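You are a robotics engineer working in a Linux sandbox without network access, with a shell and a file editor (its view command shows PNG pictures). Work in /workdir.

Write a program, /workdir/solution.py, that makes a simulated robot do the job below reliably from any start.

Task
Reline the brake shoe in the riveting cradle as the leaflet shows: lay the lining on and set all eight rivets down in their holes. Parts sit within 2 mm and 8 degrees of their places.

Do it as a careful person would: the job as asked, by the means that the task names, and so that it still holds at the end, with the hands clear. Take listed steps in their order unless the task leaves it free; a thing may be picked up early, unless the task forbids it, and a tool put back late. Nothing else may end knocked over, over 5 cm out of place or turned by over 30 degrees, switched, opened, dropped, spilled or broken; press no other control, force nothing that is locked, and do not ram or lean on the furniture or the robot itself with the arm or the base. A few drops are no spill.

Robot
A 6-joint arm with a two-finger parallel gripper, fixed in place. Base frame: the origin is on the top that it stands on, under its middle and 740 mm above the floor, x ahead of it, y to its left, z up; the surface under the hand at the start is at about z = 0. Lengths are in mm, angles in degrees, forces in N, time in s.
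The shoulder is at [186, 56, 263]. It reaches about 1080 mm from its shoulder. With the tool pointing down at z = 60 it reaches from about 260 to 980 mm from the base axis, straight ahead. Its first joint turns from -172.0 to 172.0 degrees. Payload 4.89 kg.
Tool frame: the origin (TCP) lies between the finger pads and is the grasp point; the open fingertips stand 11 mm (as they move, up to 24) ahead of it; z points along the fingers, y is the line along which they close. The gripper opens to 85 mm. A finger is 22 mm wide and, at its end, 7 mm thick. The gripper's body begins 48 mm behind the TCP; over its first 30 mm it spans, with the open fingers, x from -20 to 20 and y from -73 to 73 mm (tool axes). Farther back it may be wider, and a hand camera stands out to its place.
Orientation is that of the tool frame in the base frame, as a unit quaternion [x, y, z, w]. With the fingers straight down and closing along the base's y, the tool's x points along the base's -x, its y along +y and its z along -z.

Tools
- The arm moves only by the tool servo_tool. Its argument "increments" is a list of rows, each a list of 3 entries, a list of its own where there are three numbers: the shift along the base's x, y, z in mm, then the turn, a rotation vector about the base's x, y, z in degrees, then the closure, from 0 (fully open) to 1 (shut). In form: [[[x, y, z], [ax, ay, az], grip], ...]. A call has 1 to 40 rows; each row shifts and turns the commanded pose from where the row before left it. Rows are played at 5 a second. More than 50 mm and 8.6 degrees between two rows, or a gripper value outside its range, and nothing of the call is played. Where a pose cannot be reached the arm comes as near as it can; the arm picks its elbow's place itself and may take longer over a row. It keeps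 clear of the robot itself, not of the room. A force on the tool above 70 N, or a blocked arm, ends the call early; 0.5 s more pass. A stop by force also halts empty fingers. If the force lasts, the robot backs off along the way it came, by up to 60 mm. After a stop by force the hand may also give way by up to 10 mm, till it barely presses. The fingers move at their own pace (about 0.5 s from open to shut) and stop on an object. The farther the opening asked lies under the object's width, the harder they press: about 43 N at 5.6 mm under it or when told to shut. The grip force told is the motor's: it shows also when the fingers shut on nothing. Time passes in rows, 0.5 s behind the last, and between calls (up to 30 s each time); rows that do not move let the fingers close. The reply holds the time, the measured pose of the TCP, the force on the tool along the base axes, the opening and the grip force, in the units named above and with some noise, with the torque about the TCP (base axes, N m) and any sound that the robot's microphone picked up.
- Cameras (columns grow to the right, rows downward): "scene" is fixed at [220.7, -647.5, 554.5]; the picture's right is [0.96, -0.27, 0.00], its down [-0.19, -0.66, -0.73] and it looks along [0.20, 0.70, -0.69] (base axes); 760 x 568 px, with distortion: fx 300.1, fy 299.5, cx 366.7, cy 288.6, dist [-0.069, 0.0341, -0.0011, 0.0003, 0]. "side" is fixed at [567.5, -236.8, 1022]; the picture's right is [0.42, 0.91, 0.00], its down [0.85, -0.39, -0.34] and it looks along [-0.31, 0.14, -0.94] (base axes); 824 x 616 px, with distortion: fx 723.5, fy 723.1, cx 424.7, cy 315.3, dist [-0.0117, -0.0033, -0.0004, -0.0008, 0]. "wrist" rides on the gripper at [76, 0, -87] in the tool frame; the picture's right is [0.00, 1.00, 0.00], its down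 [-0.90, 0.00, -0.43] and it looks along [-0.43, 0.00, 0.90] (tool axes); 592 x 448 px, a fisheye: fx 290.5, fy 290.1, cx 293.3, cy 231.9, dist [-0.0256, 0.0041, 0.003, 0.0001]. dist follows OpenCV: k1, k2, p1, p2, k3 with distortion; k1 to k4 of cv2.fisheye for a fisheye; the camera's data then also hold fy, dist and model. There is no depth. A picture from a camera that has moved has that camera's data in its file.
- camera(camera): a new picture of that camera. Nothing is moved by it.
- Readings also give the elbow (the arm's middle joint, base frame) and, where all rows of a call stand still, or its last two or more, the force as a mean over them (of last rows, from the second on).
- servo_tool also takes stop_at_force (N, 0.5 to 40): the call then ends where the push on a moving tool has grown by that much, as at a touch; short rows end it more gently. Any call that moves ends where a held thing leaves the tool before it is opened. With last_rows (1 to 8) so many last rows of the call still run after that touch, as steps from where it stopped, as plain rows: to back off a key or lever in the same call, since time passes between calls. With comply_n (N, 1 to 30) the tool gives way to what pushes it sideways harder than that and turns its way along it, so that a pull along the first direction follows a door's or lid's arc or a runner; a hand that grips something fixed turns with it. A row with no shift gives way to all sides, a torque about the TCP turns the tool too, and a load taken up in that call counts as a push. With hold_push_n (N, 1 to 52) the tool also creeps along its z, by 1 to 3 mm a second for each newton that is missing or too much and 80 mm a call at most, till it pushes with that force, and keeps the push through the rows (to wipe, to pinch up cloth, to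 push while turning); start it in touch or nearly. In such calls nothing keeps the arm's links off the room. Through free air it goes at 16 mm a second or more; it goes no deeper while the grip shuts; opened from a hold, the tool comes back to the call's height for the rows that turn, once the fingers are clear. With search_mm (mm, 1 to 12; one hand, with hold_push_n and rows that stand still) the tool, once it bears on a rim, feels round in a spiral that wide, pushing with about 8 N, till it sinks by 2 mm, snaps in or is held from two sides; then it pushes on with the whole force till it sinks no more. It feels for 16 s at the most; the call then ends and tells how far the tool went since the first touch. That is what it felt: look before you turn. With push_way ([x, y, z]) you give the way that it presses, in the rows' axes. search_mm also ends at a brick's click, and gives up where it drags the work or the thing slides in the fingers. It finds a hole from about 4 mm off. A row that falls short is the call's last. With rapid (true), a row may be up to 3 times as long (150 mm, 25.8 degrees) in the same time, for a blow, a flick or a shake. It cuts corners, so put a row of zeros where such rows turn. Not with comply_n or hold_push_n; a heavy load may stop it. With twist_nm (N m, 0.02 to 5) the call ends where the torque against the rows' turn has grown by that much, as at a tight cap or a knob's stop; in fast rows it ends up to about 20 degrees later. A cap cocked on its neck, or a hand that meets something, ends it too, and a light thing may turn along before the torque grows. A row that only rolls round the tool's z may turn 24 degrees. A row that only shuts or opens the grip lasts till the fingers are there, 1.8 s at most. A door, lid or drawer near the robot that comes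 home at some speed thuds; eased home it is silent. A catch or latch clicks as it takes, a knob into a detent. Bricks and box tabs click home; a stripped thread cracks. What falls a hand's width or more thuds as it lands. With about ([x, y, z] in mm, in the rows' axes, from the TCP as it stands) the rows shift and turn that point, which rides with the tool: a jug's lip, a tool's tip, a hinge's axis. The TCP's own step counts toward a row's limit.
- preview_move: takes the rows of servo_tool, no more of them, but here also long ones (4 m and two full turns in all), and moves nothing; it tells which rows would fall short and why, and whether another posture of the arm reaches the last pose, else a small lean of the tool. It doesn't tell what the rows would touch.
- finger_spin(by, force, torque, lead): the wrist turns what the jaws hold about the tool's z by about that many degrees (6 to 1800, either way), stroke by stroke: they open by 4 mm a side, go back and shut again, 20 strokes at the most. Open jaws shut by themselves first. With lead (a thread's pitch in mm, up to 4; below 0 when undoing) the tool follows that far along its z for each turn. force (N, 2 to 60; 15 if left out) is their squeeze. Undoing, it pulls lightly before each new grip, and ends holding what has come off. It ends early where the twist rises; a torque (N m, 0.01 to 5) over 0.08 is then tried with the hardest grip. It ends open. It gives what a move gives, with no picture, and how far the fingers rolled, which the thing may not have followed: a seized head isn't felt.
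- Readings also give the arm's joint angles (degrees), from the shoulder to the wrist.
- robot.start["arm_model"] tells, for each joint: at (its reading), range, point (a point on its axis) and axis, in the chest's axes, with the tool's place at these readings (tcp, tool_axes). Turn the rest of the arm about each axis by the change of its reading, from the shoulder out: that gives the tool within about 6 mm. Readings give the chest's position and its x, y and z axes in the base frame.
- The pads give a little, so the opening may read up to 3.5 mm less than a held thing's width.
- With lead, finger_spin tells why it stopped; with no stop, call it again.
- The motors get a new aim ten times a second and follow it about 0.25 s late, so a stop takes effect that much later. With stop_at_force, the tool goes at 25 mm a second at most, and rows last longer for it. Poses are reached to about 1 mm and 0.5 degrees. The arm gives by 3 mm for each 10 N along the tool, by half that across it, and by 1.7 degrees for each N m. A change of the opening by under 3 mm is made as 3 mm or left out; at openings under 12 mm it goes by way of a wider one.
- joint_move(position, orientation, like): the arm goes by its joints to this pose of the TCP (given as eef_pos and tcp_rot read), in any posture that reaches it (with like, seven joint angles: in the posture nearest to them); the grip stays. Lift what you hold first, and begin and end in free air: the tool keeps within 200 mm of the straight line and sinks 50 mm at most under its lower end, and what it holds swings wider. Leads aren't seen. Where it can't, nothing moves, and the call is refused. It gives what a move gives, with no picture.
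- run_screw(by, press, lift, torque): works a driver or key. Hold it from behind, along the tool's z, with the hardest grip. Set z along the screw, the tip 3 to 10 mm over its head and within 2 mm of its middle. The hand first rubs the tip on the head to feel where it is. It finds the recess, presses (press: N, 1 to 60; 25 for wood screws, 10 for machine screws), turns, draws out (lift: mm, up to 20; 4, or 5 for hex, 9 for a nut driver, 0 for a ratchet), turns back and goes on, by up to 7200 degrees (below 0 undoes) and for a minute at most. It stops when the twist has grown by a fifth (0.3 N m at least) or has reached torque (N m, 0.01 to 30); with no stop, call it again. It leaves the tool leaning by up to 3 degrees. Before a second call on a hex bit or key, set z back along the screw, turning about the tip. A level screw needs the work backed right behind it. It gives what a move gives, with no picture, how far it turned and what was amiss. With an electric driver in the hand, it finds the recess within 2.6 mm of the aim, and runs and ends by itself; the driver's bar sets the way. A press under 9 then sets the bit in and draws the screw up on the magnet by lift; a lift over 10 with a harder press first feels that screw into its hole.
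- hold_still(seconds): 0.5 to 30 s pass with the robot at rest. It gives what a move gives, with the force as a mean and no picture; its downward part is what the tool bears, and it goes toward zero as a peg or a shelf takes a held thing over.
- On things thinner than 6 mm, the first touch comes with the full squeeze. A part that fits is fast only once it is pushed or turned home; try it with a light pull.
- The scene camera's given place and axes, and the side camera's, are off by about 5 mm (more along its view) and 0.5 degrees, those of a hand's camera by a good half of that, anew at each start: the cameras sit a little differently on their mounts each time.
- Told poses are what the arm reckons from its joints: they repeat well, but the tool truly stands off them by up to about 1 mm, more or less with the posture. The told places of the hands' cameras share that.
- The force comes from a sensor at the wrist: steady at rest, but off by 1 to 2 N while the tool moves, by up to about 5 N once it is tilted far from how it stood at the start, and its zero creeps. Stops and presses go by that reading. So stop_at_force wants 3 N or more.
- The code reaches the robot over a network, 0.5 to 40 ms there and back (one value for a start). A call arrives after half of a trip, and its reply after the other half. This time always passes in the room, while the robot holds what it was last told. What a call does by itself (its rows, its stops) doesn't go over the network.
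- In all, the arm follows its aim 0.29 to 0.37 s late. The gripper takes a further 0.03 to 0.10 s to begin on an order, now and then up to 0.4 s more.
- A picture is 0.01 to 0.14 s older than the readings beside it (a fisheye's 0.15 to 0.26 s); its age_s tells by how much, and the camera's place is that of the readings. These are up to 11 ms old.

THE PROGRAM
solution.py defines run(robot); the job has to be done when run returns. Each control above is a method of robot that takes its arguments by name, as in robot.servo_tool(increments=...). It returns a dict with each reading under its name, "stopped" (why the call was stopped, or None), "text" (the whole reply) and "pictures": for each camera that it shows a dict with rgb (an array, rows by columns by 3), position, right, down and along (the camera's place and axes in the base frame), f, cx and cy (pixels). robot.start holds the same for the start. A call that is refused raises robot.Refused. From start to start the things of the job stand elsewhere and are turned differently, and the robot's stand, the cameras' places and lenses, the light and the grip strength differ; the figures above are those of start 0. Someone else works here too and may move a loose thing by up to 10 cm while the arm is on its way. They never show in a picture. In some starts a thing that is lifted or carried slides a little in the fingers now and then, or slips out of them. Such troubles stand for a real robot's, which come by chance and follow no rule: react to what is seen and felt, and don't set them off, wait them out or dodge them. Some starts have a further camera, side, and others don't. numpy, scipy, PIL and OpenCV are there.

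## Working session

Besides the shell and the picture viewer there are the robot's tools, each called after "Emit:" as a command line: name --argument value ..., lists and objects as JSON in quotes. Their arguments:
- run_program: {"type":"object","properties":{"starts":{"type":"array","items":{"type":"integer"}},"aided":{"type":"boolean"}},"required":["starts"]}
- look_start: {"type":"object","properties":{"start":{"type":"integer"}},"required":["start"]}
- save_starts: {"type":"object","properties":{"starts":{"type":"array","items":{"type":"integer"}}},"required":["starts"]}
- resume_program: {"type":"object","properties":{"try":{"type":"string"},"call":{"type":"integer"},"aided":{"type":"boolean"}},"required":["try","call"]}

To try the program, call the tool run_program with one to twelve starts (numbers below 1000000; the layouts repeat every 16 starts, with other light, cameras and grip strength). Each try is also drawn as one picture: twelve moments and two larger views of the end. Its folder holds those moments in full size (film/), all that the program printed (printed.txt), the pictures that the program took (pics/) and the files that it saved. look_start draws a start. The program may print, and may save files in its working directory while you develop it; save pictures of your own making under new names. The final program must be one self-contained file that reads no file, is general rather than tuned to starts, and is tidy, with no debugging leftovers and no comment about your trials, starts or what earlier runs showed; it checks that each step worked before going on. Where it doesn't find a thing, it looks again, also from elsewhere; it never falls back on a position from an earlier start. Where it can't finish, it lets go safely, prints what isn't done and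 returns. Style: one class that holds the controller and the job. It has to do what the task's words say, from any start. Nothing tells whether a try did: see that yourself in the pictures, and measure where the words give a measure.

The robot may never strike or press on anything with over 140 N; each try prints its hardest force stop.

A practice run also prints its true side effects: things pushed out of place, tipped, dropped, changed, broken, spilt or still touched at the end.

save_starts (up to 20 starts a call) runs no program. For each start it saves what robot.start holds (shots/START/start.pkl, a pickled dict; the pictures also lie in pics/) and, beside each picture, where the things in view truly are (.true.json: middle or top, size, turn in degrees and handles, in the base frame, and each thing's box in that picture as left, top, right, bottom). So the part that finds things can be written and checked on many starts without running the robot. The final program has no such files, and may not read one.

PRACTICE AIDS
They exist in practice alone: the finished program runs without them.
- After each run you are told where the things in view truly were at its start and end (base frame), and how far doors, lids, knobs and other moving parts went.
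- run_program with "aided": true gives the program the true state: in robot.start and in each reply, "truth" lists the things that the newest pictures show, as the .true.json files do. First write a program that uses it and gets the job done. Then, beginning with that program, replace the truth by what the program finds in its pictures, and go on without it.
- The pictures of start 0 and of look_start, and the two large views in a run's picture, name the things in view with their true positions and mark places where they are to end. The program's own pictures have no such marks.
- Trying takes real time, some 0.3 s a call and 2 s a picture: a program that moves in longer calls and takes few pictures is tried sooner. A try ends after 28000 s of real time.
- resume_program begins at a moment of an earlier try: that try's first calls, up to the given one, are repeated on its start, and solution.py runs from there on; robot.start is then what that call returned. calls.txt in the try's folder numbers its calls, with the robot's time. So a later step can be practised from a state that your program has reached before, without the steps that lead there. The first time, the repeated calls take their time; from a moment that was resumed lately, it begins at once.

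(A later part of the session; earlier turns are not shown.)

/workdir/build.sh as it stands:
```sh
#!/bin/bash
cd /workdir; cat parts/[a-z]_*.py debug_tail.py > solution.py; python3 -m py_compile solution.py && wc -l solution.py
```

```bash
cd /workdir && cat parts/m_motion.py parts/n_look.py
```

```text
# ---------------------------------------------------------------- the job

class Reliner:
    """The controller, what it knows of the bench, and the job."""

    def __init__(self, robot):
        self.robot = robot
        self.reading = robot.start
        self.aim = self.pose()
        self.opening = FULL_OPENING
        self.held = None
        self.told_mount = inverse(self.aim) @ camera_pose(robot.start["pictures"]["wrist"])
        self.mount = self.told_mount
        self.cradle = self.lining = self.leaflet = self.depot = None
        self.boards = []
        self.rivets = []
        self.doubts = []
        self.attempt, self.mishaps = self.aim, []
        self.searches = self.lap = 0
        self.lining_laid = False
        self.seated = [False] * len(HOLES)

    # ------------------------------------------------------------ moving

    def pose(self):
        pose = shift(*self.reading["eef_pos"])
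        pose[:3, :3] = Rotation.from_quat(self.reading["tcp_rot"]).as_matrix()
        return pose

    def flipped(self):
        return self.reading["joint angles"][5] < 0

    def joints(self):
        return joints_of(self.aim[None], self.flipped())[0]

    def lag(self):
        """What has to be added to an aim nearby for the hand to get there."""
        return self.aim @ inverse(self.pose())

    def rows(self, poses):
        grip = float(np.clip(1 - self.opening / FULL_OPENING, 0, 1))
        steps = map(difference, [self.aim, *poses[:-1]], poses)
        return [[move.tolist(), spin.tolist(), grip] for move, spin in steps]

    def play(self, poses, rest=1, **guard):
        """Run through the poses, a row each. Tell whether a touch ended a guarded move."""
        poses = list(poses) + [poses[-1]] * rest
        for first in range(0, len(poses), 40):
            part = poses[first:first + 40]
            try:
                self.reading = self.robot.servo_tool(increments=self.rows(part), **guard)
            except self.robot.Refused as refusal:
                raise Trouble(f"a move was refused: {refusal}") from refusal
            move, spin = map(np.linalg.norm, difference(part[-1], self.pose()))
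            stopped, astray = self.reading["stopped"], move > 6 or spin > 3
            short = "out of reach" in self.reading["text"]
            self.aim = self.pose() if stopped or astray or short else part[-1]
            if self.held and self.reading["opening"] < self.held.width / 5:
                self.doubts.append(self.aim[:3, 3])
                self.held = None
                raise Trouble("a part slipped out of the fingers")
            if stopped and guard or "hold_push_n" in guard:
                return True
            if stopped or astray or short and (spin > 1.2 or guard and move > 1.5):
                raise Trouble(stopped or "the arm fell short of its aim")
        return False

    def line(self, goal, step=15.0, **guard):
        return self.play(between(self.aim, goal, step, 6.0), **guard)

    def feel_round(self):
        """Press the held part down and feel round in a spiral till it sinks."""
        self.play([self.aim], rest=2, hold_push_n=10, search_mm=4, push_way=[0, 0, -1])
        self.aim = self.pose()

    def grip(self, opening):
        self.opening = opening
        self.play([self.aim], rest=3)
        return self.reading["opening"]

    def let_go(self, opening, way):
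        self.held = None
        self.grip(opening)
        self.line(shift(*way * 32) @ self.aim, 8)

    def solids(self):
        """Everything known to stand on the bench."""
        solids = [part for rivet in self.rivets for part in rivet_solids(rivet.pose)]
        solids += [part for board in self.boards for part in board_solids(*board)]
        if self.cradle is not None:
            solids += cradle_solids(self.cradle)
        if self.lining is not None:
            solids += arch_solids(self.lining, LINING_RADIUS)
        if self.leaflet is not None:
            return solids + leaflet_solids(self.leaflet)
        return solids + [upright_solid(np.eye(4), (-900, 900), (-900, 900), UNKNOWN_HEIGHT)]

    def distance(self, points):
        """How far points are from the bench and its things."""
        distance = points[..., 2].copy()
        for obstacle in self.solids():
            np.minimum(distance, solid_distance(points, obstacle), out=distance)
        return distance

    def room(self, poses, spheres):
        """For each pose, the least distance of the spheres from the bench and its things."""
        points = carry(poses.reshape(-1, 4, 4), spheres[:, :3])
        return (self.distance(points) - spheres[:, 3]).min(1).reshape(poses.shape[:-2])

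    def arm_room(self, joints, spheres):
        """For each posture, the room left to the robot itself, and between wrist and things."""
        wrists = self.distance(arm_of(joints)[2]).min(1) - WRIST_RADIUS
        return np.minimum(body_room(joints, spheres), wrists)

    def bulk(self):
        """The hand and what it holds, as spheres."""
        if self.held:
            return np.vstack([hand_spheres(self.held.width), self.held.spheres()])
        return np.vstack([hand_spheres(self.reading["opening"]), hand_spheres(self.opening)])

    def effort(self, ways):
        """A cost for each run of poses, with the wrist plain and flipped.

        Far from here, leaning or cramped costs more; so does flipping with a part in the hand,
        and so does whatever is like an attempt that went wrong.
        """
        costs, burden = [], lean_of(ways[:, 0]) / 5
        for mishap in self.mishaps:
            change = inverse(mishap) @ ways[:, 0]
            near = np.linalg.norm(change[:, :3, 3], axis=1) < 45
            burden += 4 * (near & (change[:, 0, 0] > 0.8))
        for flipped in (False, True):
            joints = joints_of(ways.reshape(-1, 4, 4), flipped)
            body = self.arm_room(joints, hand_spheres(30)).reshape(ways.shape[:2]).min(1)
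            cost = (np.abs(joints[::ways.shape[1]] - self.joints()).max(1) / 60
                    + burden + np.maximum(15 - body, 0) / 4 + 3 * np.maximum(-body, 0)
                    + (flipped != self.flipped()) * (10 if self.held else 1))
            costs.append(np.where(body > -8, cost, np.inf))
        return np.array(costs)

    def draw_back(self):
        """Take the hand away from the things, and then from the robot's body, if it is close."""
        self.opening = self.opening if self.held else max(self.opening, RELEASE_OPENING)
        spheres = self.bulk()
        with suppress(Trouble):
            if self.room(self.aim[None], spheres)[0] < 15:
                self.line(self.aim @ shift(z=-30), 8)
        with suppress(Trouble):
            if body_room(self.joints()[None], spheres)[0] < 0:
                steps = product((0, -18, 18), repeat=3)
                poses = np.array([shift(*step) @ self.aim for step in steps])
                body = body_room(joints_of(poses, self.flipped()), spheres)
                self.line(poses[np.minimum(body, self.room(poses, spheres)).argmax()], 8)

    def in_reach(self, poses):
        """Ask the robot whether it can run through these poses."""
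        try:
            reply = self.robot.preview_move(increments=self.rows(poses))
        except self.robot.Refused:
            return False
        return "fall short" not in reply["text"]

    def route(self, goal, beyond=()):
        """Poses to a posture, and on through those beyond, clear of everything; or None."""
        start, spheres = self.joints(), self.bulk()

        def rooms(joints):
            return np.array([self.room(arm_of(joints)[0], spheres).min(),
                             self.arm_room(joints, spheres).min()])

        @cache
        def free(here, there):
            return (rooms(sweep(here, there, 3)) >= least).all()

        def length(stops):
            places = arm_of(np.array(stops))[0][:, :3, 3]
            return np.linalg.norm(np.diff(places, axis=0), axis=1).sum()

        least = np.minimum(rooms(np.array([start, goal])) - 2, (15.0, 0.0))
        if rooms(goal[None])[0] < 0:
            return None
        outs, backs = perches(start), perches(goal)
        paths = [[outs[0], out, back, backs[0], *map(tuple, beyond)]
                 for out, back in product(outs, backs)]
        for stops in sorted(paths, key=length):
            legs = [leg for leg in pairwise(stops) if leg[0] != leg[1]]
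            if all(free(*leg) for leg in legs[::-1]):
                postures = [posture for leg in legs for posture in (*sweep(*leg), leg[1])]
                return arm_of(np.array(postures or [goal]))[0]
        return None

    def flip(self):
        """Turn the wrist over, well above the bench; tell whether there was room for that."""
        now = self.joints()
        for swing in sorted(range(-60, 61, 15), key=abs):
            stops = np.c_[[now[0] + swing] * 2, WRIST_FLIP, [np.clip(now[5], -120, 120)] * 2]
            first, last = stops[::-1] if self.flipped() else stops
            roomy = self.room(arm_of(sweep(first, last))[0], self.bulk()).min() > 45
            if roomy and (poses := self.route(first, [last])) is not None:
                note("flip")
                self.play(poses)
                return True
        return False

    def travel(self, ways, costs=0.0):
        """Go to the start of the cheapest run of poses that the arm can do; give its number."""
        ways = np.array(ways)
        starts = np.array([joints_of(ways[:, 0], flipped) for flipped in (False, True)])
        costs = costs + np.zeros((2, len(ways)))
        for _ in range(14):
            totals = costs + self.effort(ways)
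            choice = np.unravel_index(totals.argmin(), totals.shape)
            if not np.isfinite(totals[choice]):
                break
            if choice[0] != self.flipped():
                if not self.flip():
                    costs[choice[0]] = np.inf
                continue
            poses = self.route(starts[choice])
            if poses is not None:
                few = poses[::-(len(poses) // 30 + 1)][::-1]
                if self.in_reach([*few, *ways[choice[1], 1:]]):
                    self.cost = totals[choice]
                    self.attempt = ways[choice[1], 0]
                    self.play(poses)
                    return choice[1]
            note("way refused", poses is None, starts[choice], totals[choice])
            costs[np.abs(starts - starts[choice]).max(2) < 20] += 1.5
            costs[choice] = np.inf
        raise Trouble("the arm finds no free way")

    # ------------------------------------------------------------ looking

    def look(self):
        picture = self.robot.camera(camera="wrist")["pictures"]["wrist"]
        hand = camera_pose(picture) @ inverse(self.told_mount)
        return View(picture, hand, self.mount, self.reading["opening"])

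    def look_at(self, target, eyes, yaw=None):
        """A view of the target from one of these places, the earlier ones preferred."""
        outward = unit((target - SHOULDER) * (1, 1, 0))
        places = [(rank + out / 15 + up / 15, eye + out * outward + up * UP)
                  for rank, eye in enumerate(eyes) for out, up in ((0, 0), (40, 0), (80, 30))]
        turns = [hand_pose((0, 0, 0), spin + (yaw or 0), lean)
                 for spin in range(0, 360, 20) for lean in (0, 12, 24, -12, -24)]
        poses, costs = [], []
        for (cost, eye), pose in product(places, turns):
            sight = unit(target - eye) @ pose[:3, :3]
            aside = np.degrees(np.arccos(np.clip(sight @ BEST_SIGHT, -1, 1)))
            if aside < 22:
                poses.append(shift(*eye - pose[:3, :3] @ self.mount[:3, 3]) @ pose)
                askew = 0 if yaw is None else abs(wrap(heading(-pose[:3, 0]) - yaw)) / 5
                costs.append(cost + aside / 8 + askew)
        poses = np.array(poses)
        costs = np.where(self.room(poses, self.bulk()) > 15, costs, np.inf)
        self.travel(poses[:, None], costs)
        return self.look()

    def look_down(self, places, height, openings=()):
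        """Views from above these places of the cradle's frame; those out of reach are left out."""
        views, yaw = [], heading(self.cradle[:3, 1])
        for index, (along, across) in enumerate(places):
            eye = carry(self.cradle, (along, across, height - SHOE_CROWN))
            target = carry(self.cradle, (along, across + height / 8, -SHOE_CROWN))
            if openings:
                self.opening = openings[index]
            with suppress(Trouble):
                views.append(self.look_at(target, [eye], yaw))
        return views

    def look_around(self, point, distance, count=2):
        """Views of a point from well-separated directions."""
        views = []
        for _ in range(count):
            ways = [(turn(z=spin) @ turn(y=slant))[:3, 2]
                    for slant in (20, 35) for spin in range(0, 360, 60)] + [UP]
            ways = [way for way in ways if all(
                way @ unit(view.camera[:3, 3] - point) < 0.88 for view in views)]
            ways.sort(key=lambda way: -way @ unit(carry(self.aim, self.mount[:3, 3]) - point))
            with suppress(Trouble):
                views.append(self.look_at(point, [point + distance * way for way in ways]))
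        return views

    def calibrate(self, views):
        """Find how the camera sits on the hand from where the views show the finger pads."""
        sights = []
        for view in map(copy, views):
            view.hand, view.free = np.eye(4), view.lens
            sights.append((view, pad_outline(view.opening)))
        error = best_nudge(sights[-3:], np.eye(4), (9, 9, 9, 0, 0, 0), 1.0)
        error, support = fit(sights, error, (3, 3, 3, 0.2, 0.2, 0.2))
        note("pads", support, error[:3, 3])
        if support < 0.4:
            raise Trouble("the finger pads are not made out")
        self.mount = inverse(error) @ self.mount
        for view in views:
            view.remount(self.mount)

    def find_cradle(self):
        """Look from high up, from one side after another, till the cradle shows."""
        views = []
        for bearing in (0, 35, -35, 70, -70):
            pose = turn(z=bearing) @ hand_pose((400, 0, 380), 0)
            with suppress(Trouble):
                self.travel([[pose]], [[0.0], [np.inf]])
                views.append(self.look())
                cradle, match = locate(views, cradle_pattern(), np.array([250.0, 0.0]), 520)
                note("cradle", match)
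                if match > 0.7:
                    if cradle[:2, 1] @ (cradle[:2, 3] - SHOULDER[:2]) < 0:
                        cradle = cradle @ turn(z=180)
                    self.cradle = cradle @ shift(z=SHOE_CROWN)
                    return views
        raise Trouble("the cradle is not found")

    def fit_cradle(self, views, span):
        """Place the cradle anew, taking it to be off by so many mm at most."""
        sights = [(view, cradle_outline()) for view in views]
        guess = best_nudge(sights, self.cradle, (span, span, 0, 0, 0, span / 2), 1.5)
        cradle, support = fit(sights, guess, (2, 2, 1, 0, 0, 1))
        note("cradle fit", support, cradle[:3, 3], heading(cradle[:3, 0]))
        if support < 0.4:
            raise Trouble("the cradle is not made out")
        self.cradle = cradle

    def map_bench(self, views):
        """Place the leaflet and the boards."""
        centre = self.cradle[:3, 3]
        leaflet, match = locate(views, leaflet_pattern(), centre, 350, 360)
        note("leaflet", match)
        if match < 0.6:
            raise Trouble("the leaflet is not found")
        self.leaflet, self.boards = leaflet, []
        for half, bushes in ((RIVET_BOARD_HALF, BUSHES), (LINING_BOARD_HALF, ())):
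            board, match = locate(views, board_pattern(half, bushes), centre, 420,
                                  360 if bushes else 180, [known[0] for known in self.boards])
            note("board", match, board[:2, 3])
            if match > 0.6:
                outline = rigid_outline(rectangle(*half, BOARD_TOP))
                sights = [(view, outline) for view in best_views(views, board[:3, 3], 3)]
                board = fit(sights, board, (4, 4, 0, 0, 0, 3), (6, 4, 3, 2))[0]
                self.boards.append((board, half, bushes))

    def grounds_at(self, point):
        """The heights of what a rivet can rest on near this place."""
        tops = [(board, half, BOARD_TOP) for board, half, _ in self.boards]
        tops.append((self.cradle, CRADLE_BASE[:2], CRADLE_BASE[2]))
        for pose, half, top in tops:
            beyond = (np.abs(carry(inverse(pose), point)[:2]) - half).max()
            if beyond < 10:
                return [top] if beyond < -10 else [0.0, top]
        return [0.0]

    def note_rivets(self, views, centre, reach, close):
        """Replace what is known of the loose rivets in a square by what the views show there.

        Close views also show rivets that lean on something or lie on the cradle.
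        """
        def inside(point):
            return np.abs(point[:2] - centre[:2]).max() < reach and best_views(views, point)

        def on_bench(point):
            along, across, _ = carry(inverse(self.leaflet), point)
            in_cradle = np.abs(carry(inverse(self.cradle), point)[:2]) < (108, 33)
            return across < (-3 if abs(along) < LEAFLET_HALF[0] else 190) and not in_cradle.all()

        def judged(new):
            """The better of a find and what was known there; None for one that isn't credible."""
            place = new.pose[:3, 3]
            centred = close and np.linalg.norm((place - centre)[:2]) < 40
            sunk = self.distance(carry(new.pose, [(0, 0, -HEAD_THICK / 2)]))[0] < -2
            if sunk or centred and new.score < DUBIOUS_RIVET and not self.lap:
                return None
            new.sure = centred or new.score > FAIR_RIVET and (close or new.pose[2, 2] > 0.9)
            for old in known:
                if np.linalg.norm(old.pose[:3, 3] - place) < 5:
                    new.misses = old.misses
                    return old if old.sure and not new.sure else new
            return new

        known, self.rivets = self.rivets, []
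        for index in np.flatnonzero(self.seated):
            views = without_rivet(views, self.hole(index) @ shift(z=-2))
        found = [rivet_near(views, spot, self.grounds_at(spot))
                 for spot in filter(on_bench, brass_spots(views, centre, reach))]
        if close and len(views) > 1:
            rest = views
            for rivet in sift_rivets(views, found):
                rest = without_rivet(rest, rivet.pose) if rivet.score > FAIR_RIVET else rest
            points = [point for point in brass_bulks(rest, centre, reach)
                      if -7 < self.distance(point[None])[0] < 22
                      and len(best_views(rest, point)) > 1]
            leaning = [rivet_anyhow(best_views(rest, point), point) for point in points[:3]]
            found += [(pose, 0.9 * score) for pose, score in leaning]
        found = [rivet for rivet in map(judged, sift_rivets(views, found)) if rivet]
        self.rivets = found + [old for old in known if not inside(old.pose[:3, 3]) and all(
            np.linalg.norm(old.pose[:3, 3] - new.pose[:3, 3]) > 12 for new in found)]
        note("rivets", [(round(r.score, 2), r.pose[:3, 3].round().astype(int).tolist(),
                         round(r.pose[2, 2], 1)) for r in found])

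    def survey_rivets(self, variant):
        """Search the whole bench for loose rivets; each variant looks from other places."""
        self.opening = FULL_OPENING
        near, far = ((-85, 10), (20, -110), (-130, 60))[variant % 3]
        alongs = np.array([-290, -150, -30, 90, 200, 300, 400]) - 35 * (variant % 3)
        views = self.look_down(list(zip(alongs, cycle((near, far)))), 290)
        if len(views) < 3:
            raise Trouble("the bench cannot be looked over")
        self.map_bench(views)
        self.note_rivets(views, self.cradle[:3, 3], 540, False)

    def search_on(self):
        """Look for more rivets: twice over the whole bench, then closely, a part at a time."""
        self.lap, step = divmod(self.searches, len(SEARCH_PLACES) + 2)
        self.searches += 1
        if self.lap > 2:
            raise Trouble("no further rivet is found")
        if step < 2:
            self.survey_rivets(2 * self.lap + step)
        else:
            along, across = SEARCH_PLACES[step - 2]
            self.search_near(carry(self.cradle, (along - 40 * self.lap, across, 0)))

    def search_near(self, point):
        """Look closely round a place, and note the rivets that are loose or seated there."""
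        along, across, _ = np.abs(carry(inverse(self.cradle), point))
        on_cradle = along < 115 and across < 45
        self.opening = FULL_OPENING
        views = self.look_around(np.r_[point[:2], 90 if on_cradle else 15], 210, 3)
        if along < 200 and across < 130:
            for index in range(len(HOLES)):
                state = self.hole_state(index, views)
                self.seated[index] = state == "seated" if state else self.seated[index]
        self.note_rivets(views, point, 130, True)
```

```bash
cd /workdir && cat parts/o_job.py; cat debug_tail.py
```

```text
    # ------------------------------------------------------------ handling

    def take(self, grasp, part, widths, run_up, way):
        """Go down round a part, shut the fingers on it and lift it this way."""
        self.line(grasp @ shift(z=-run_up))
        self.line(self.lag() @ grasp, 4, stop_at_force=8)
        if np.linalg.norm(difference(self.pose(), grasp)[0]) > 3:
            raise Trouble("the fingers met something on the way to a part")
        opening, width = self.opening, self.grip(0.0)
        if not widths[0] < width < widths[1]:
            self.grip(opening)
            raise Trouble("the part is not between the fingers")
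        self.held = Held(inverse(grasp) @ part, width)
        self.line(shift(*way * 35) @ self.aim, 8)

    def present(self, plan):
        """Bring the held part before a place; the plan gives the ways there and their costs.

        Gives the hand's goal and, if a rivet was made out in the fingers, the view of it.
        """
        for _ in range(3):
            ways, costs = plan()
            goal = ways[self.travel(ways, costs)][1]
            if not self.held.is_rivet():
                break
            view = self.look()
            seen, match = held_rivet(view, self.held.pose)
            move, spin = difference(self.held.pose, seen)
            note("held", match, move, spin, "cost", self.cost, "lean", lean_of(goal), self.joints())
            note_truth(view, self.held.pose, seen)
            if match < 0.25:
                break
            better, self.held.pose = goal @ self.held.pose @ inverse(seen), seen
            if (np.linalg.norm(move) < 1.5 and np.linalg.norm(spin) < 6
                    and self.room(better[None], hand_spheres(RELEASE_OPENING))[0] > -3):
                return better, view
        return goal, None

    def resting_ways(self):
        """Ways to put the held part where the lining lay at first, a rivet as upright as may be."""
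        places, costs = [self.depot, self.depot @ turn(z=180)], 0.0
        if self.held.is_rivet():
            rests = ((RIVET_LENGTH, 0, 0), (LYING_HEIGHT + 1, LYING_TILT, 25), (8.5, 120, 40),
                     (1, 180, 60))
            places, costs = zip(*[
                (self.depot @ shift(along, 0, height - LINING_RISE) @ turn(z=yaw) @ turn(y=tilt)
                 @ turn(z=spin), cost) for along in (0, 45, -45) for height, tilt, cost in rests
                for yaw in range(0, 360 if tilt % 180 else 1, 30) for spin in range(0, 360, 20)])
        goals = np.array(places) @ inverse(self.held.pose)
        free = (self.room(goals, hand_spheres(self.held.width + 12)) > 0) & (lean_of(goals) < 65)
        return np.stack([shift(z=40) @ goals, goals], 1), np.where(free, costs, np.inf)

    def put_aside(self):
        """Put the held part down in the open, to be taken anew."""
        goal = self.present(self.resting_ways)[0]
        note("aside", goal[:3, 3], lean_of(goal), (goal @ self.held.pose)[2, 2])
        self.line(shift(z=12) @ goal)
        self.line(self.lag() @ shift(z=-1) @ goal, 2, stop_at_force=5)
        self.doubts.append(carry(goal, self.held.pose[:3, 3]))
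        self.let_go(self.held.width + 12, -goal[:3, 2])

    # ------------------------------------------------------------ the lining

    def fit_lining(self, views, guess, spans):
        """The lining's pose near a guess, or None if the views don't show it there."""
        sights = [(view, lining_outline()) for view in views]
        lining, support = fit(sights, best_nudge(sights, guess, spans, 2.0), (3, 3, 3, 2, 3, 3))
        note("lining", support, lining[:3, 3])
        return lining if support > 0.5 else None

    def find_lining(self, views=()):
        """Find the lining in these views or, failing that, in new ones from above."""
        for places in ((), ((270, 0), (0, -40), (-130, 30), (-270, -20)),
                       ((-400, -90), (-220, 40), (-100, -90), (20, 40), (150, -90))):
            views = self.look_down(places, 330) if places else views
            lining, support = loose_lining(views, self.cradle) if views else (None, 0.0)
            note("find", support, lining[:3, 3] if support else 0)
            if support > 0.55:
                self.lining = lining
                return
        raise Trouble("the lining is not found")

    def bed(self):
        return self.cradle @ shift(z=LINING_THICK)

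    def laying_way(self, held, start):
        """The hand's poses from abreast of a place, along the cradle's axis, down on the shoe."""
        along = np.clip(carry(inverse(self.cradle), start[:3, 3])[0], -230, 230)
        stops = (along, CARRY_HEIGHT), (along / 2, CARRY_HEIGHT), (0, CARRY_HEIGHT), (0, -4)
        return [self.bed() @ shift(x, 0, z) @ inverse(held) for x, z in stops]

    def pick_lining(self):
        """Take the lining by its crown, after a last look from above it."""
        lining, self.opening = self.lining, LINING_OPENING
        lining = lining @ turn(z=180 * (lining[:3, 0] @ self.cradle[:3, 0] < 0))
        kinds = list(product((0, 8, -8, 20, -20), (0, 6, -6), (0, 180)))
        holds = np.array([lining_hold(*kind) for kind in kinds])
        grasps = lining @ inverse(holds)
        costs = (self.effort(np.array([self.laying_way(held, lining) for held in holds]))
                 + np.abs(kinds) @ (0.1, 1, 0) + self.crowding(grasps, LINING_OPENING) / 4)
        choice = self.travel(np.stack([grasps @ shift(z=-75), grasps], 1), costs)
        note("take", kinds[choice], self.cost)
        lining, self.lining = self.fit_lining([self.look()], lining, (6, 6, 6, 0, 0, 2)), None
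        if lining is None:
            raise Trouble("the lining is no longer where it was")
        self.depot = lining if self.depot is None else self.depot
        self.take(lining @ inverse(holds[choice]), lining, LINING_WIDTHS, 30, UP)

    def lay_lining(self):
        """Lower the lining between the cradle's guides till the shoe bears it."""
        spins = turn(z=0), turn(z=180)
        ways = [self.laying_way(self.held.pose @ spin, self.aim) for spin in spins]
        choice = self.travel(ways, (0.0, 10.0))
        self.held.pose = self.held.pose @ spins[choice]
        self.line(ways[choice][-2], 35)
        view = self.look()
        lining = self.fit_lining([view], view.hand @ self.held.pose, (14, 0, 8, 0, 14, 0))
        if lining is None:
            self.put_aside()
            raise Trouble("the lining is not made out in the hand")
        note("in hand", *difference(self.held.pose, inverse(view.hand) @ lining))
        self.held.pose = inverse(view.hand) @ lining
        goal = self.bed() @ inverse(self.held.pose)
        self.line(shift(z=20) @ goal, 6)
        self.line(self.lag() @ shift(z=-1.5) @ goal, 2.5, stop_at_force=6)
        for searches_left in (2, 1, 0):
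            note("push", 2 - searches_left, "left", self.pose()[2, 3] - goal[2, 3])
            if self.pose()[2, 3] - goal[2, 3] < 2:
                return self.let_go(LINING_OPENING, UP)
            if searches_left:
                self.feel_round()
        self.line(shift(z=25) @ self.aim, 8)
        raise Trouble("the lining does not go down between its guides")

    def look_over_cradle(self):
        self.opening = FULL_OPENING
        return [self.look_at(self.cradle[:3, 3], [carry(self.cradle, (along, 40, 190))])
                for along in (-50, 50)]

    def check_lining(self):
        """Make sure that the lining lies on the shoe, between the guides."""
        seen = [self.fit_lining([view], self.bed(), (6, 6, 8, 0, 0, 2))
                for view in self.look_over_cradle()]
        offsets = [np.r_[difference(np.eye(4), inverse(self.bed()) @ lining)]
                   for lining in seen if lining is not None]
        note("lining off", *offsets)
        if not offsets or (np.abs(np.mean(offsets, 0)) > LINING_PLAY).any():
            raise Trouble("the lining does not lie on the shoe")
        self.lining, self.lining_laid = self.bed() @ nudge(np.mean(offsets, 0)), True

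    def place_lining(self):
        if not self.held:
            self.doubts = []
            if self.lining is None:
                self.find_lining()
            self.pick_lining()
        self.lay_lining()
        self.check_lining()

    # ------------------------------------------------------------ the rivets

    def hole(self, index):
        return self.lining @ on_arch(LINING_RADIUS, *HOLES[index])

    def lining_in(self, view):
        """Where a view shows the laid lining, which has some play; its cradle stands loose."""
        sights = [(view, lining_outline())]
        lining, support = fit(sights, self.lining, (1, 1, 1, 0.2, 0.2, 0.2))
        if support < 0.65:
            guess = best_nudge(sights, self.lining, (9, 9, 0, 0, 0, 4.5), 1.5)
            pushed = fit(sights, guess, (1, 1, 1, 0.2, 0.2, 1))
            lining, support = pushed if pushed[1] > support + 0.1 else (lining, support)
        return lining if support > 0.4 else self.lining

    def hole_state(self, index, views):
        """What most of the views that can tell show in a hole; None if none can."""
        place = on_arch(LINING_RADIUS, *HOLES[index])
        shown = [hole_shows(view, self.lining_in(view) @ place) for view in views]
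        return max(("seated", "other", "empty"), key=shown.count) if any(shown) else None

    def setting_ways(self, index, held=None):
        """For each turn about a hole: the hand's poses before and in it, and what depth costs."""
        hole, held = self.hole(index), self.held.pose if held is None else held
        depths = np.arange(SET_DEPTH + 2, 12.4, -0.25)
        goals = np.array([[hole @ turn(z=spin) @ shift(z=RIVET_LENGTH - depth) @ inverse(held)
                           for depth in depths] for spin in range(0, 360, 15)])
        free = self.room(goals, hand_spheres(RELEASE_OPENING)) > 0.3
        deepest = free.argmax(1)
        goals = goals[np.arange(len(goals)), deepest]
        ways = np.stack([shift(*hole[:3, 2] * (SET_DEPTH + 12)) @ goals, goals], 1)
        short = np.maximum(SET_DEPTH - depths[deepest], 0)
        return ways, np.where(free.any(1), 5 * short + short ** 2, np.inf)

    def crowding(self, grasps, opening):
        """What it costs that the open hand comes close to things on its way to these grasps."""
        passing = np.stack([grasps, grasps @ shift(z=-12), grasps @ shift(z=-30)], 1)
        room = self.room(passing, hand_spheres(opening)).min(1)
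        return np.where(room > 0.5, np.maximum(7 - room, 0) ** 2 / 3, np.inf)

    def head_grips(self, rivet, index):
        """Grasps of a rivet's head, their openings, and their costs with its setting counted in."""
        tilt = np.degrees(np.arccos(np.clip(rivet[2, 2], -1, 1)))
        level = shift(*rivet[:3, 3]) @ turn(z=heading(rivet[:3, 2])) @ turn(y=tilt)
        grasps, costs = [], []
        for held in rivet_holds(tilt):
            turned = np.array([level @ turn(z=spin) @ inverse(held) for spin in range(0, 360, 10)])
            picking = np.where(lean_of(turned) < 45, self.crowding(turned, PICK_OPENING), np.inf)
            setting = np.zeros(2)
            if np.isfinite(picking).any():
                ways, depth_costs = self.setting_ways(index, held)
                setting = (self.effort(ways) + depth_costs).min(1)
                setting = np.minimum(setting, min(setting.min() + 10, 40 + held[2, 2] * 10))
            grasps += list(turned)
            costs.append(picking + setting[:, None])
        return np.array(grasps), np.full(len(grasps), PICK_OPENING), np.hstack(costs)

    def any_grips(self, rivet):
        """The best grasps that at least serve to move a rivet, their openings and their costs."""
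        grasps, openings, costs = pinches(rivet)
        tips = np.array([(x, y, fingertip(16), 0) for x in (-11, 11) for y in (-10, 10)])
        costs[self.room(grasps, tips) < -2] = np.inf
        for opening in np.unique(openings):
            these = (openings == opening) & np.isfinite(costs)
            costs[these] += self.crowding(grasps[these], opening)
        these = np.isfinite(costs)
        grasps, openings, costs = grasps[these], openings[these], costs[these]
        best = np.argsort(costs + self.effort(grasps[:, None] @ shift(z=-25)).min(0))[:400]
        return grasps[best], openings[best], costs[best]

    def choose_rivet(self, index):
        """The next rivet. One on the cradle is in the way; one that lies suits an outer hole."""
        def trouble(rivet):
            place, upright = rivet.pose[:3, 3], rivet.pose[2, 2]
            blocking = np.linalg.norm(place - self.hole(index)[:3, 3]) < 25
            return (rivet.misses + max(0.65 - rivet.score, 0) * 5 + (upright < -0.7)
                    + (upright < 0.7) * (1.5 if index < 4 else -0.2) - 4 * (place[2] > 50)
                    - 20 * blocking + np.linalg.norm(place[:2] - self.aim[:2, 3]) / 5000)

        while not self.rivets or not (rivet := min(self.rivets, key=trouble)).sure:
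            if self.rivets:
                self.search_near(rivet.pose[:3, 3])
                self.rivets = [other for other in self.rivets if other is not rivet]
            else:
                self.search_on()
        return rivet

    def pick_rivet(self, rivet, index):
        """Take a rivet by its head, for this hole; where that can't be, move it into the open."""
        self.rivets.remove(rivet)
        grasps, openings, costs = self.head_grips(rivet.pose, index)
        awkward = rivet.misses > 1 or not np.isfinite(costs).any()
        if awkward:
            grasps, openings, costs = self.any_grips(rivet.pose)
        self.rivets.append(rivet)
        self.opening, rivet.misses, rivet.sure = PICK_OPENING, rivet.misses + 1, False
        if not len(grasps):
            raise Trouble("a rivet lies where the fingers cannot take it")
        choice = self.travel(np.stack([grasps @ shift(z=-55), grasps], 1), costs)
        view = self.look()
        pose = settle_rivet([view], rivet.pose)
        match, moved = rivet_match([view], pose[None], "shine")[0], difference(rivet.pose, pose)
        note("pick", rivet.pose[:3, 3], "match", match, *moved, "cost", self.cost, "lean", lean_of(grasps[choice]),
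             "hold", lean_of(inverse(grasps[choice]) @ rivet.pose), self.joints(), awkward, openings[choice])
        self.doubts.append(pose[:3, 3])
        if match < (0.3 if rivet.misses > 1 else 0.5) or np.linalg.norm(moved[0]) > 4:
            raise Trouble("a rivet is not as it was seen")
        grasp, self.opening = pose @ inverse(rivet.pose) @ grasps[choice], openings[choice]
        drawn = np.array([shift(*pose[:3, 2] * way) @ grasp for way in (20, 35)])
        lengthwise = pose[2, 2] > 0.5 and self.room(drawn, hand_spheres(16)).min() > 2
        self.take(grasp, pose, RIVET_WIDTHS, 16, pose[:3, 2] if lengthwise else -grasp[:3, 2])
        self.doubts.pop()
        self.rivets.remove(rivet)
        if awkward or abs(self.held.width - 2 * HEAD_RADIUS) > 2:
            self.held.tries = 0

    def set_rivet(self, index):
        """Put the held rivet's shank into a hole as far as the fingers allow; let it drop home."""
        self.held.tries -= 1
        goal, view = self.present(partial(self.setting_ways, index))
        if view is None:
            raise Trouble("the rivet is not made out in the hand")
        correction = self.lining_in(view) @ inverse(self.lining)
        hole, goal = correction @ self.hole(index), correction @ goal
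        axis, side = hole[:3, 2], goal[:3, 1]
        depth = -carry(inverse(hole) @ goal @ self.held.pose, (0, 0, -RIVET_LENGTH))[2]
        note("set", index, "depth", depth, "lining", hole[:3, 3] - self.hole(index)[:3, 3])
        self.line(shift(*axis * (depth - 2)) @ goal, 6)
        lag = self.lag()
        for count, offset in enumerate(PECKS @ [np.cross(side, axis), side]):
            aim = lag @ shift(*offset) @ goal
            if count:
                height = (self.aim[:3, 3] - aim[:3, 3]) @ axis + 3
                self.play([shift(*axis * 3) @ self.aim, shift(*axis * height) @ aim])
            self.line(aim, 2.5, stop_at_force=10)
            note("push", count, "left", (self.pose()[:3, 3] - goal[:3, 3]) @ axis)
            if (self.pose()[:3, 3] - goal[:3, 3]) @ axis < 1.8 + 0.2 * count:
                return self.let_go(RELEASE_OPENING, axis)
        self.line(shift(*axis * depth) @ self.aim, 8)
        self.doubts.append(hole[:3, 3])
        raise Trouble("a rivet does not go into its hole")

    def press_rivet(self, index):
        """Press a rivet that sticks in its hole down with shut fingertips; stir it if cocked."""
        hole, self.opening = self.hole(index), 0.0
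        goals = np.array([hole @ shift(z=fingertip(0) + 0.5) @ turn(z=spin) @ turn(y=180)
                          for spin in range(0, 360, 15)])
        ways = np.stack([goals @ shift(z=-25), goals], 1)
        free = self.room(goals, hand_spheres(0)) > 0
        above, goal = ways[self.travel(ways, np.where(free, 0.0, np.inf))]
        for _ in range(3):
            self.line(goal, 2.5, stop_at_force=10)
            note("press", index, "left", (self.pose()[:3, 3] - goal[:3, 3]) @ hole[:3, 2])
            if (self.pose()[:3, 3] - goal[:3, 3]) @ hole[:3, 2] < 2:
                break
            self.play([self.aim @ shift(*point) for point in (*ring(3.5, 1.2, 12), (0, 0, 1.2))])
        self.opening = RELEASE_OPENING
        self.line(above @ shift(z=-8), 8)

    def inspect_hole(self, index):
        """What a close, slanting look shows in a hole."""
        hole, eye = self.hole(index), carry(self.aim, self.mount[:3, 3])
        eyes = [carry(hole @ turn(z=spin) @ turn(y=28), (0, 0, 185)) for spin in range(0, 360, 45)]
        eyes.sort(key=lambda place: np.linalg.norm(place - eye))
        self.opening = 50.0
        state = self.hole_state(index, [self.look_at(hole[:3, 3], eyes[1:])])
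        note("seat again", index, state, hole_shows.last)
        return state

    def check_rivet(self, index, views):
        """Make sure that a rivet's head is down on its seat; press it down if it sticks."""
        state = self.hole_state(index, views)
        note("seat", index, state, getattr(hole_shows, "last", 0))
        self.seated[index] = False
        self.doubts.append(self.hole(index)[:3, 3])
        if state != "seated":
            state = self.inspect_hole(index) or self.inspect_hole(index)
        if state == "other":
            self.press_rivet(index)
            state = self.hole_state(index, [self.look()])
            state = state if state == "seated" else self.inspect_hole(index)
        if state != "seated":
            raise Trouble("a rivet is not down in its hole")
        self.seated[index] = True
        self.doubts.pop()

    def place_rivet(self, index):
        if not self.held:
            while self.doubts:
                self.search_near(self.doubts.pop())
            if self.seated[index]:
                return
            self.pick_rivet(self.choose_rivet(index), index)
        if not self.held.tries:
            self.put_aside()
            raise Trouble("a rivet had to be put down again")
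        self.set_rivet(index)
        self.check_rivet(index, [self.look()])

    # ------------------------------------------------------------ the whole job

    def get_bearings(self):
        """Find the cradle, the camera's place on the hand, the other things and the lining."""
        self.line(shift(z=max(385 - self.aim[2, 3], 0)) @ self.aim, 40)
        views = self.find_cradle()
        views += self.look_down(((270, -20), (0, -20), (-250, -20)), 400, (60, 35, 20))
        self.calibrate(views)
        self.fit_cradle(best_views(views, self.cradle[:3, 3], 3), 12)
        self.map_bench(views)
        self.opening = FULL_OPENING
        self.find_lining(views)
        self.fit_cradle(self.look_down([(0, -20)], 290), 3)

    def place_rivets(self):
        """Set the rivets that are lacking, the inner ones first, and look the whole over."""
        for index in range(len(HOLES)):
            self.persist(partial(self.place_rivet, index), 16)
        views = self.look_over_cradle()
        for index in range(len(HOLES)):
            self.check_rivet(index, views)

    def persist(self, step, tries):
        """Do a step; after trouble, draw the hand back and try again."""
        for left in range(tries - 1, -1, -1):
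            try:
                return step()
            except Trouble:
                self.mishaps.append(self.attempt)
                self.draw_back()
                if not left:
                    raise

    def clear_off(self):
        """Put down whatever is held, and take the hand away from the work."""
        with suppress(Trouble):
            if self.held:
                self.put_aside()
        with suppress(Trouble):
            if self.held:
                self.line(shift(z=-self.aim[2, 3]) @ self.aim, 5, stop_at_force=5)
                self.let_go(FULL_OPENING, UP)
        with suppress(Trouble):
            if self.room(self.aim[None], self.bulk())[0] < 60 and self.leaflet is not None:
                self.look_down([(0, -20)], 330)

    def run(self):
        try:
            self.persist(self.get_bearings, 3)
            self.persist(self.place_lining, 8)
            self.persist(self.place_rivets, 2)
        except Trouble as trouble:
            print(f"Stopped: {trouble}.")
        self.clear_off()
        if not self.lining_laid:
            print("Not done: the lining is not on the shoe.")
        if not all(self.seated):
            print(f"Not done: {self.seated.count(False)} of the eight rivets are not set.")


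def run(robot):
    Reliner(robot).run()


import pickle as _pickle, time as _time, traceback as _tb
_LOG=open('notes.txt','w'); _REP=open('replies.txt','w'); _VIEWS=[]; _ME=[]; _N=[0]
def _f(x):
    if isinstance(x,np.ndarray): return '['+' '.join('%.1f'%v for v in x.ravel())+']'
    if isinstance(x,(float,np.floating)): return '%.2f'%x
    if isinstance(x,(list,tuple)): return '('+' '.join(_f(v) for v in x)+')'
    return str(x)
def note(*a):
    print('%.0fs c%d #%d'%(_ME[0].reading['time_s'],_N[0],len(_VIEWS)-1),*map(_f,a),file=_LOG,flush=True)
class _Spy:
    def __init__(self,robot): self._r=robot; self.start=robot.start; self.Refused=robot.Refused
    def __getattr__(self,name):
        fn=getattr(self._r,name)
        def call(**k):
            _N[0]+=1
            try: r=fn(**k)
            except self._r.Refused as e:
                print('c%d'%_N[0],name,'REFUSED',e,file=_REP,flush=True); raise
            rows=k.get('increments',[])
            print('c%d'%_N[0],name,len(rows),_f(np.sum([x[0] for x in rows],0)) if rows else '',{a:b for a,b in k.items() if a!='increments'},'|',r['text'].replace('\n',' ; ')[:900],file=_REP,flush=True)
            if name=='camera':
                picture=r['pictures']['wrist']; me=_ME[0]
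                _VIEWS.append((picture,camera_pose(picture)@inverse(me.told_mount),me.reading['opening'],me.reading['time_s'],r.get('truth')))
            return r
        return call
_play=Reliner.play
def _play2(self,*a,**k):
    try: return _play(self,*a,**k)
    finally:
        if self.reading['stopped']: note('stopped:',self.reading['stopped'][:70],'| open',self.reading['opening'],'at',self.reading['eef_pos'])
Reliner.play=_play2
_tinit=Trouble.__init__
def _tinit2(self,*a): _tinit(self,*a); note('TROUBLE',*a)
Trouble.__init__=_tinit2
def run(robot):
    me=Reliner(_Spy(robot)); _ME.append(me)
    try: me.run()
    except Exception: note(_tb.format_exc()); print(_tb.format_exc()[-600:])
    finally:
        note('cpu',_time.process_time())
        _pickle.dump((_VIEWS,me.mount,me.cradle,me.lining,me.leaflet,me.boards),open('views.pkl','wb'))
def note_truth(view,expected,seen):
    T=_VIEWS[-1][4]
    if T:
        t=min([t for t in T if t['name'].endswith('rivet')],key=lambda t:np.linalg.norm(np.array(t['centre'])-view.hand[:3,3]))
        c=carry(inverse(view.hand),t['centre']); note('   true slide',c-carry(expected,(0,0,-10.5)),'err',carry(seen,(0,0,-10.5))-c)
```

```bash
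cd /workdir && ./build.sh && echo "SEED=11" >> solution.py && cat exp/e8.py >> solution.py && python3 -m py_compile solution.py && cat summ.py
```

```text
1882 solution.py
import sys,glob,re
for d in sorted(glob.glob('/workdir/runs/%03d_*'%int(sys.argv[1])),key=lambda d:int(d.split('start')[1])):
    L=open(d+'/notes.txt').read().split('\n'); out=[]; pushes=[]
    for l in L:
        m=re.match(r'(\d+)s c(\d+) #(-?\d+) (.*)',l)
        if not m: continue
        t,c,v,s=m.groups(); w=s.split()
        if w[0]=='push': out.append(('' if w[1]=='0' else ',')+'%.1f'%float(w[3]))
        elif w[0]=='set': out.append(f' s{w[1]}d{float(w[3]):.0f}:')
        elif w[0]=='in': out.append(' L:')
        elif w[0]=='held' and (float(w[1])<.35 or max(abs(float(x)) for x in re.search(r'\[(.*?)\]',s)[1].split())>1.5): out.append(f' [#{v} held {w[1]} '+''.join(re.findall(r'\[.*?\]',s)[:2])+']')
        elif w[0]=='TROUBLE': out.append(f' <c{c}#{v} {" ".join(w[1:])[:42]}>')
        elif w[0]=='press': out.append(f' PRESS{float(w[3]):.1f}')
        elif w[0]=='aside': out.append(' ASIDE')
        elif w[0]=='seat' and w[1]=='again': out.append(f' again#{v}:{w[3]}')
        elif w[0]=='flip': out.append(' f')
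        elif w[0]=='way': out.append('r')
        elif w[0]=='lining' and w[1]=='off' and not any('off' in o for o in out): out.append(' off'+re.search(r'\[.*?\]',s)[0])
        elif w[0]=='Traceback': out.append(' CRASH')
        elif w[0]=='cpu': out.append(f' | {t}s cpu{float(w[1]):.0f}')
    print(d.split('_')[-1],''.join(out)[:int(sys.argv[2]) if len(sys.argv)>2 else 900])
```

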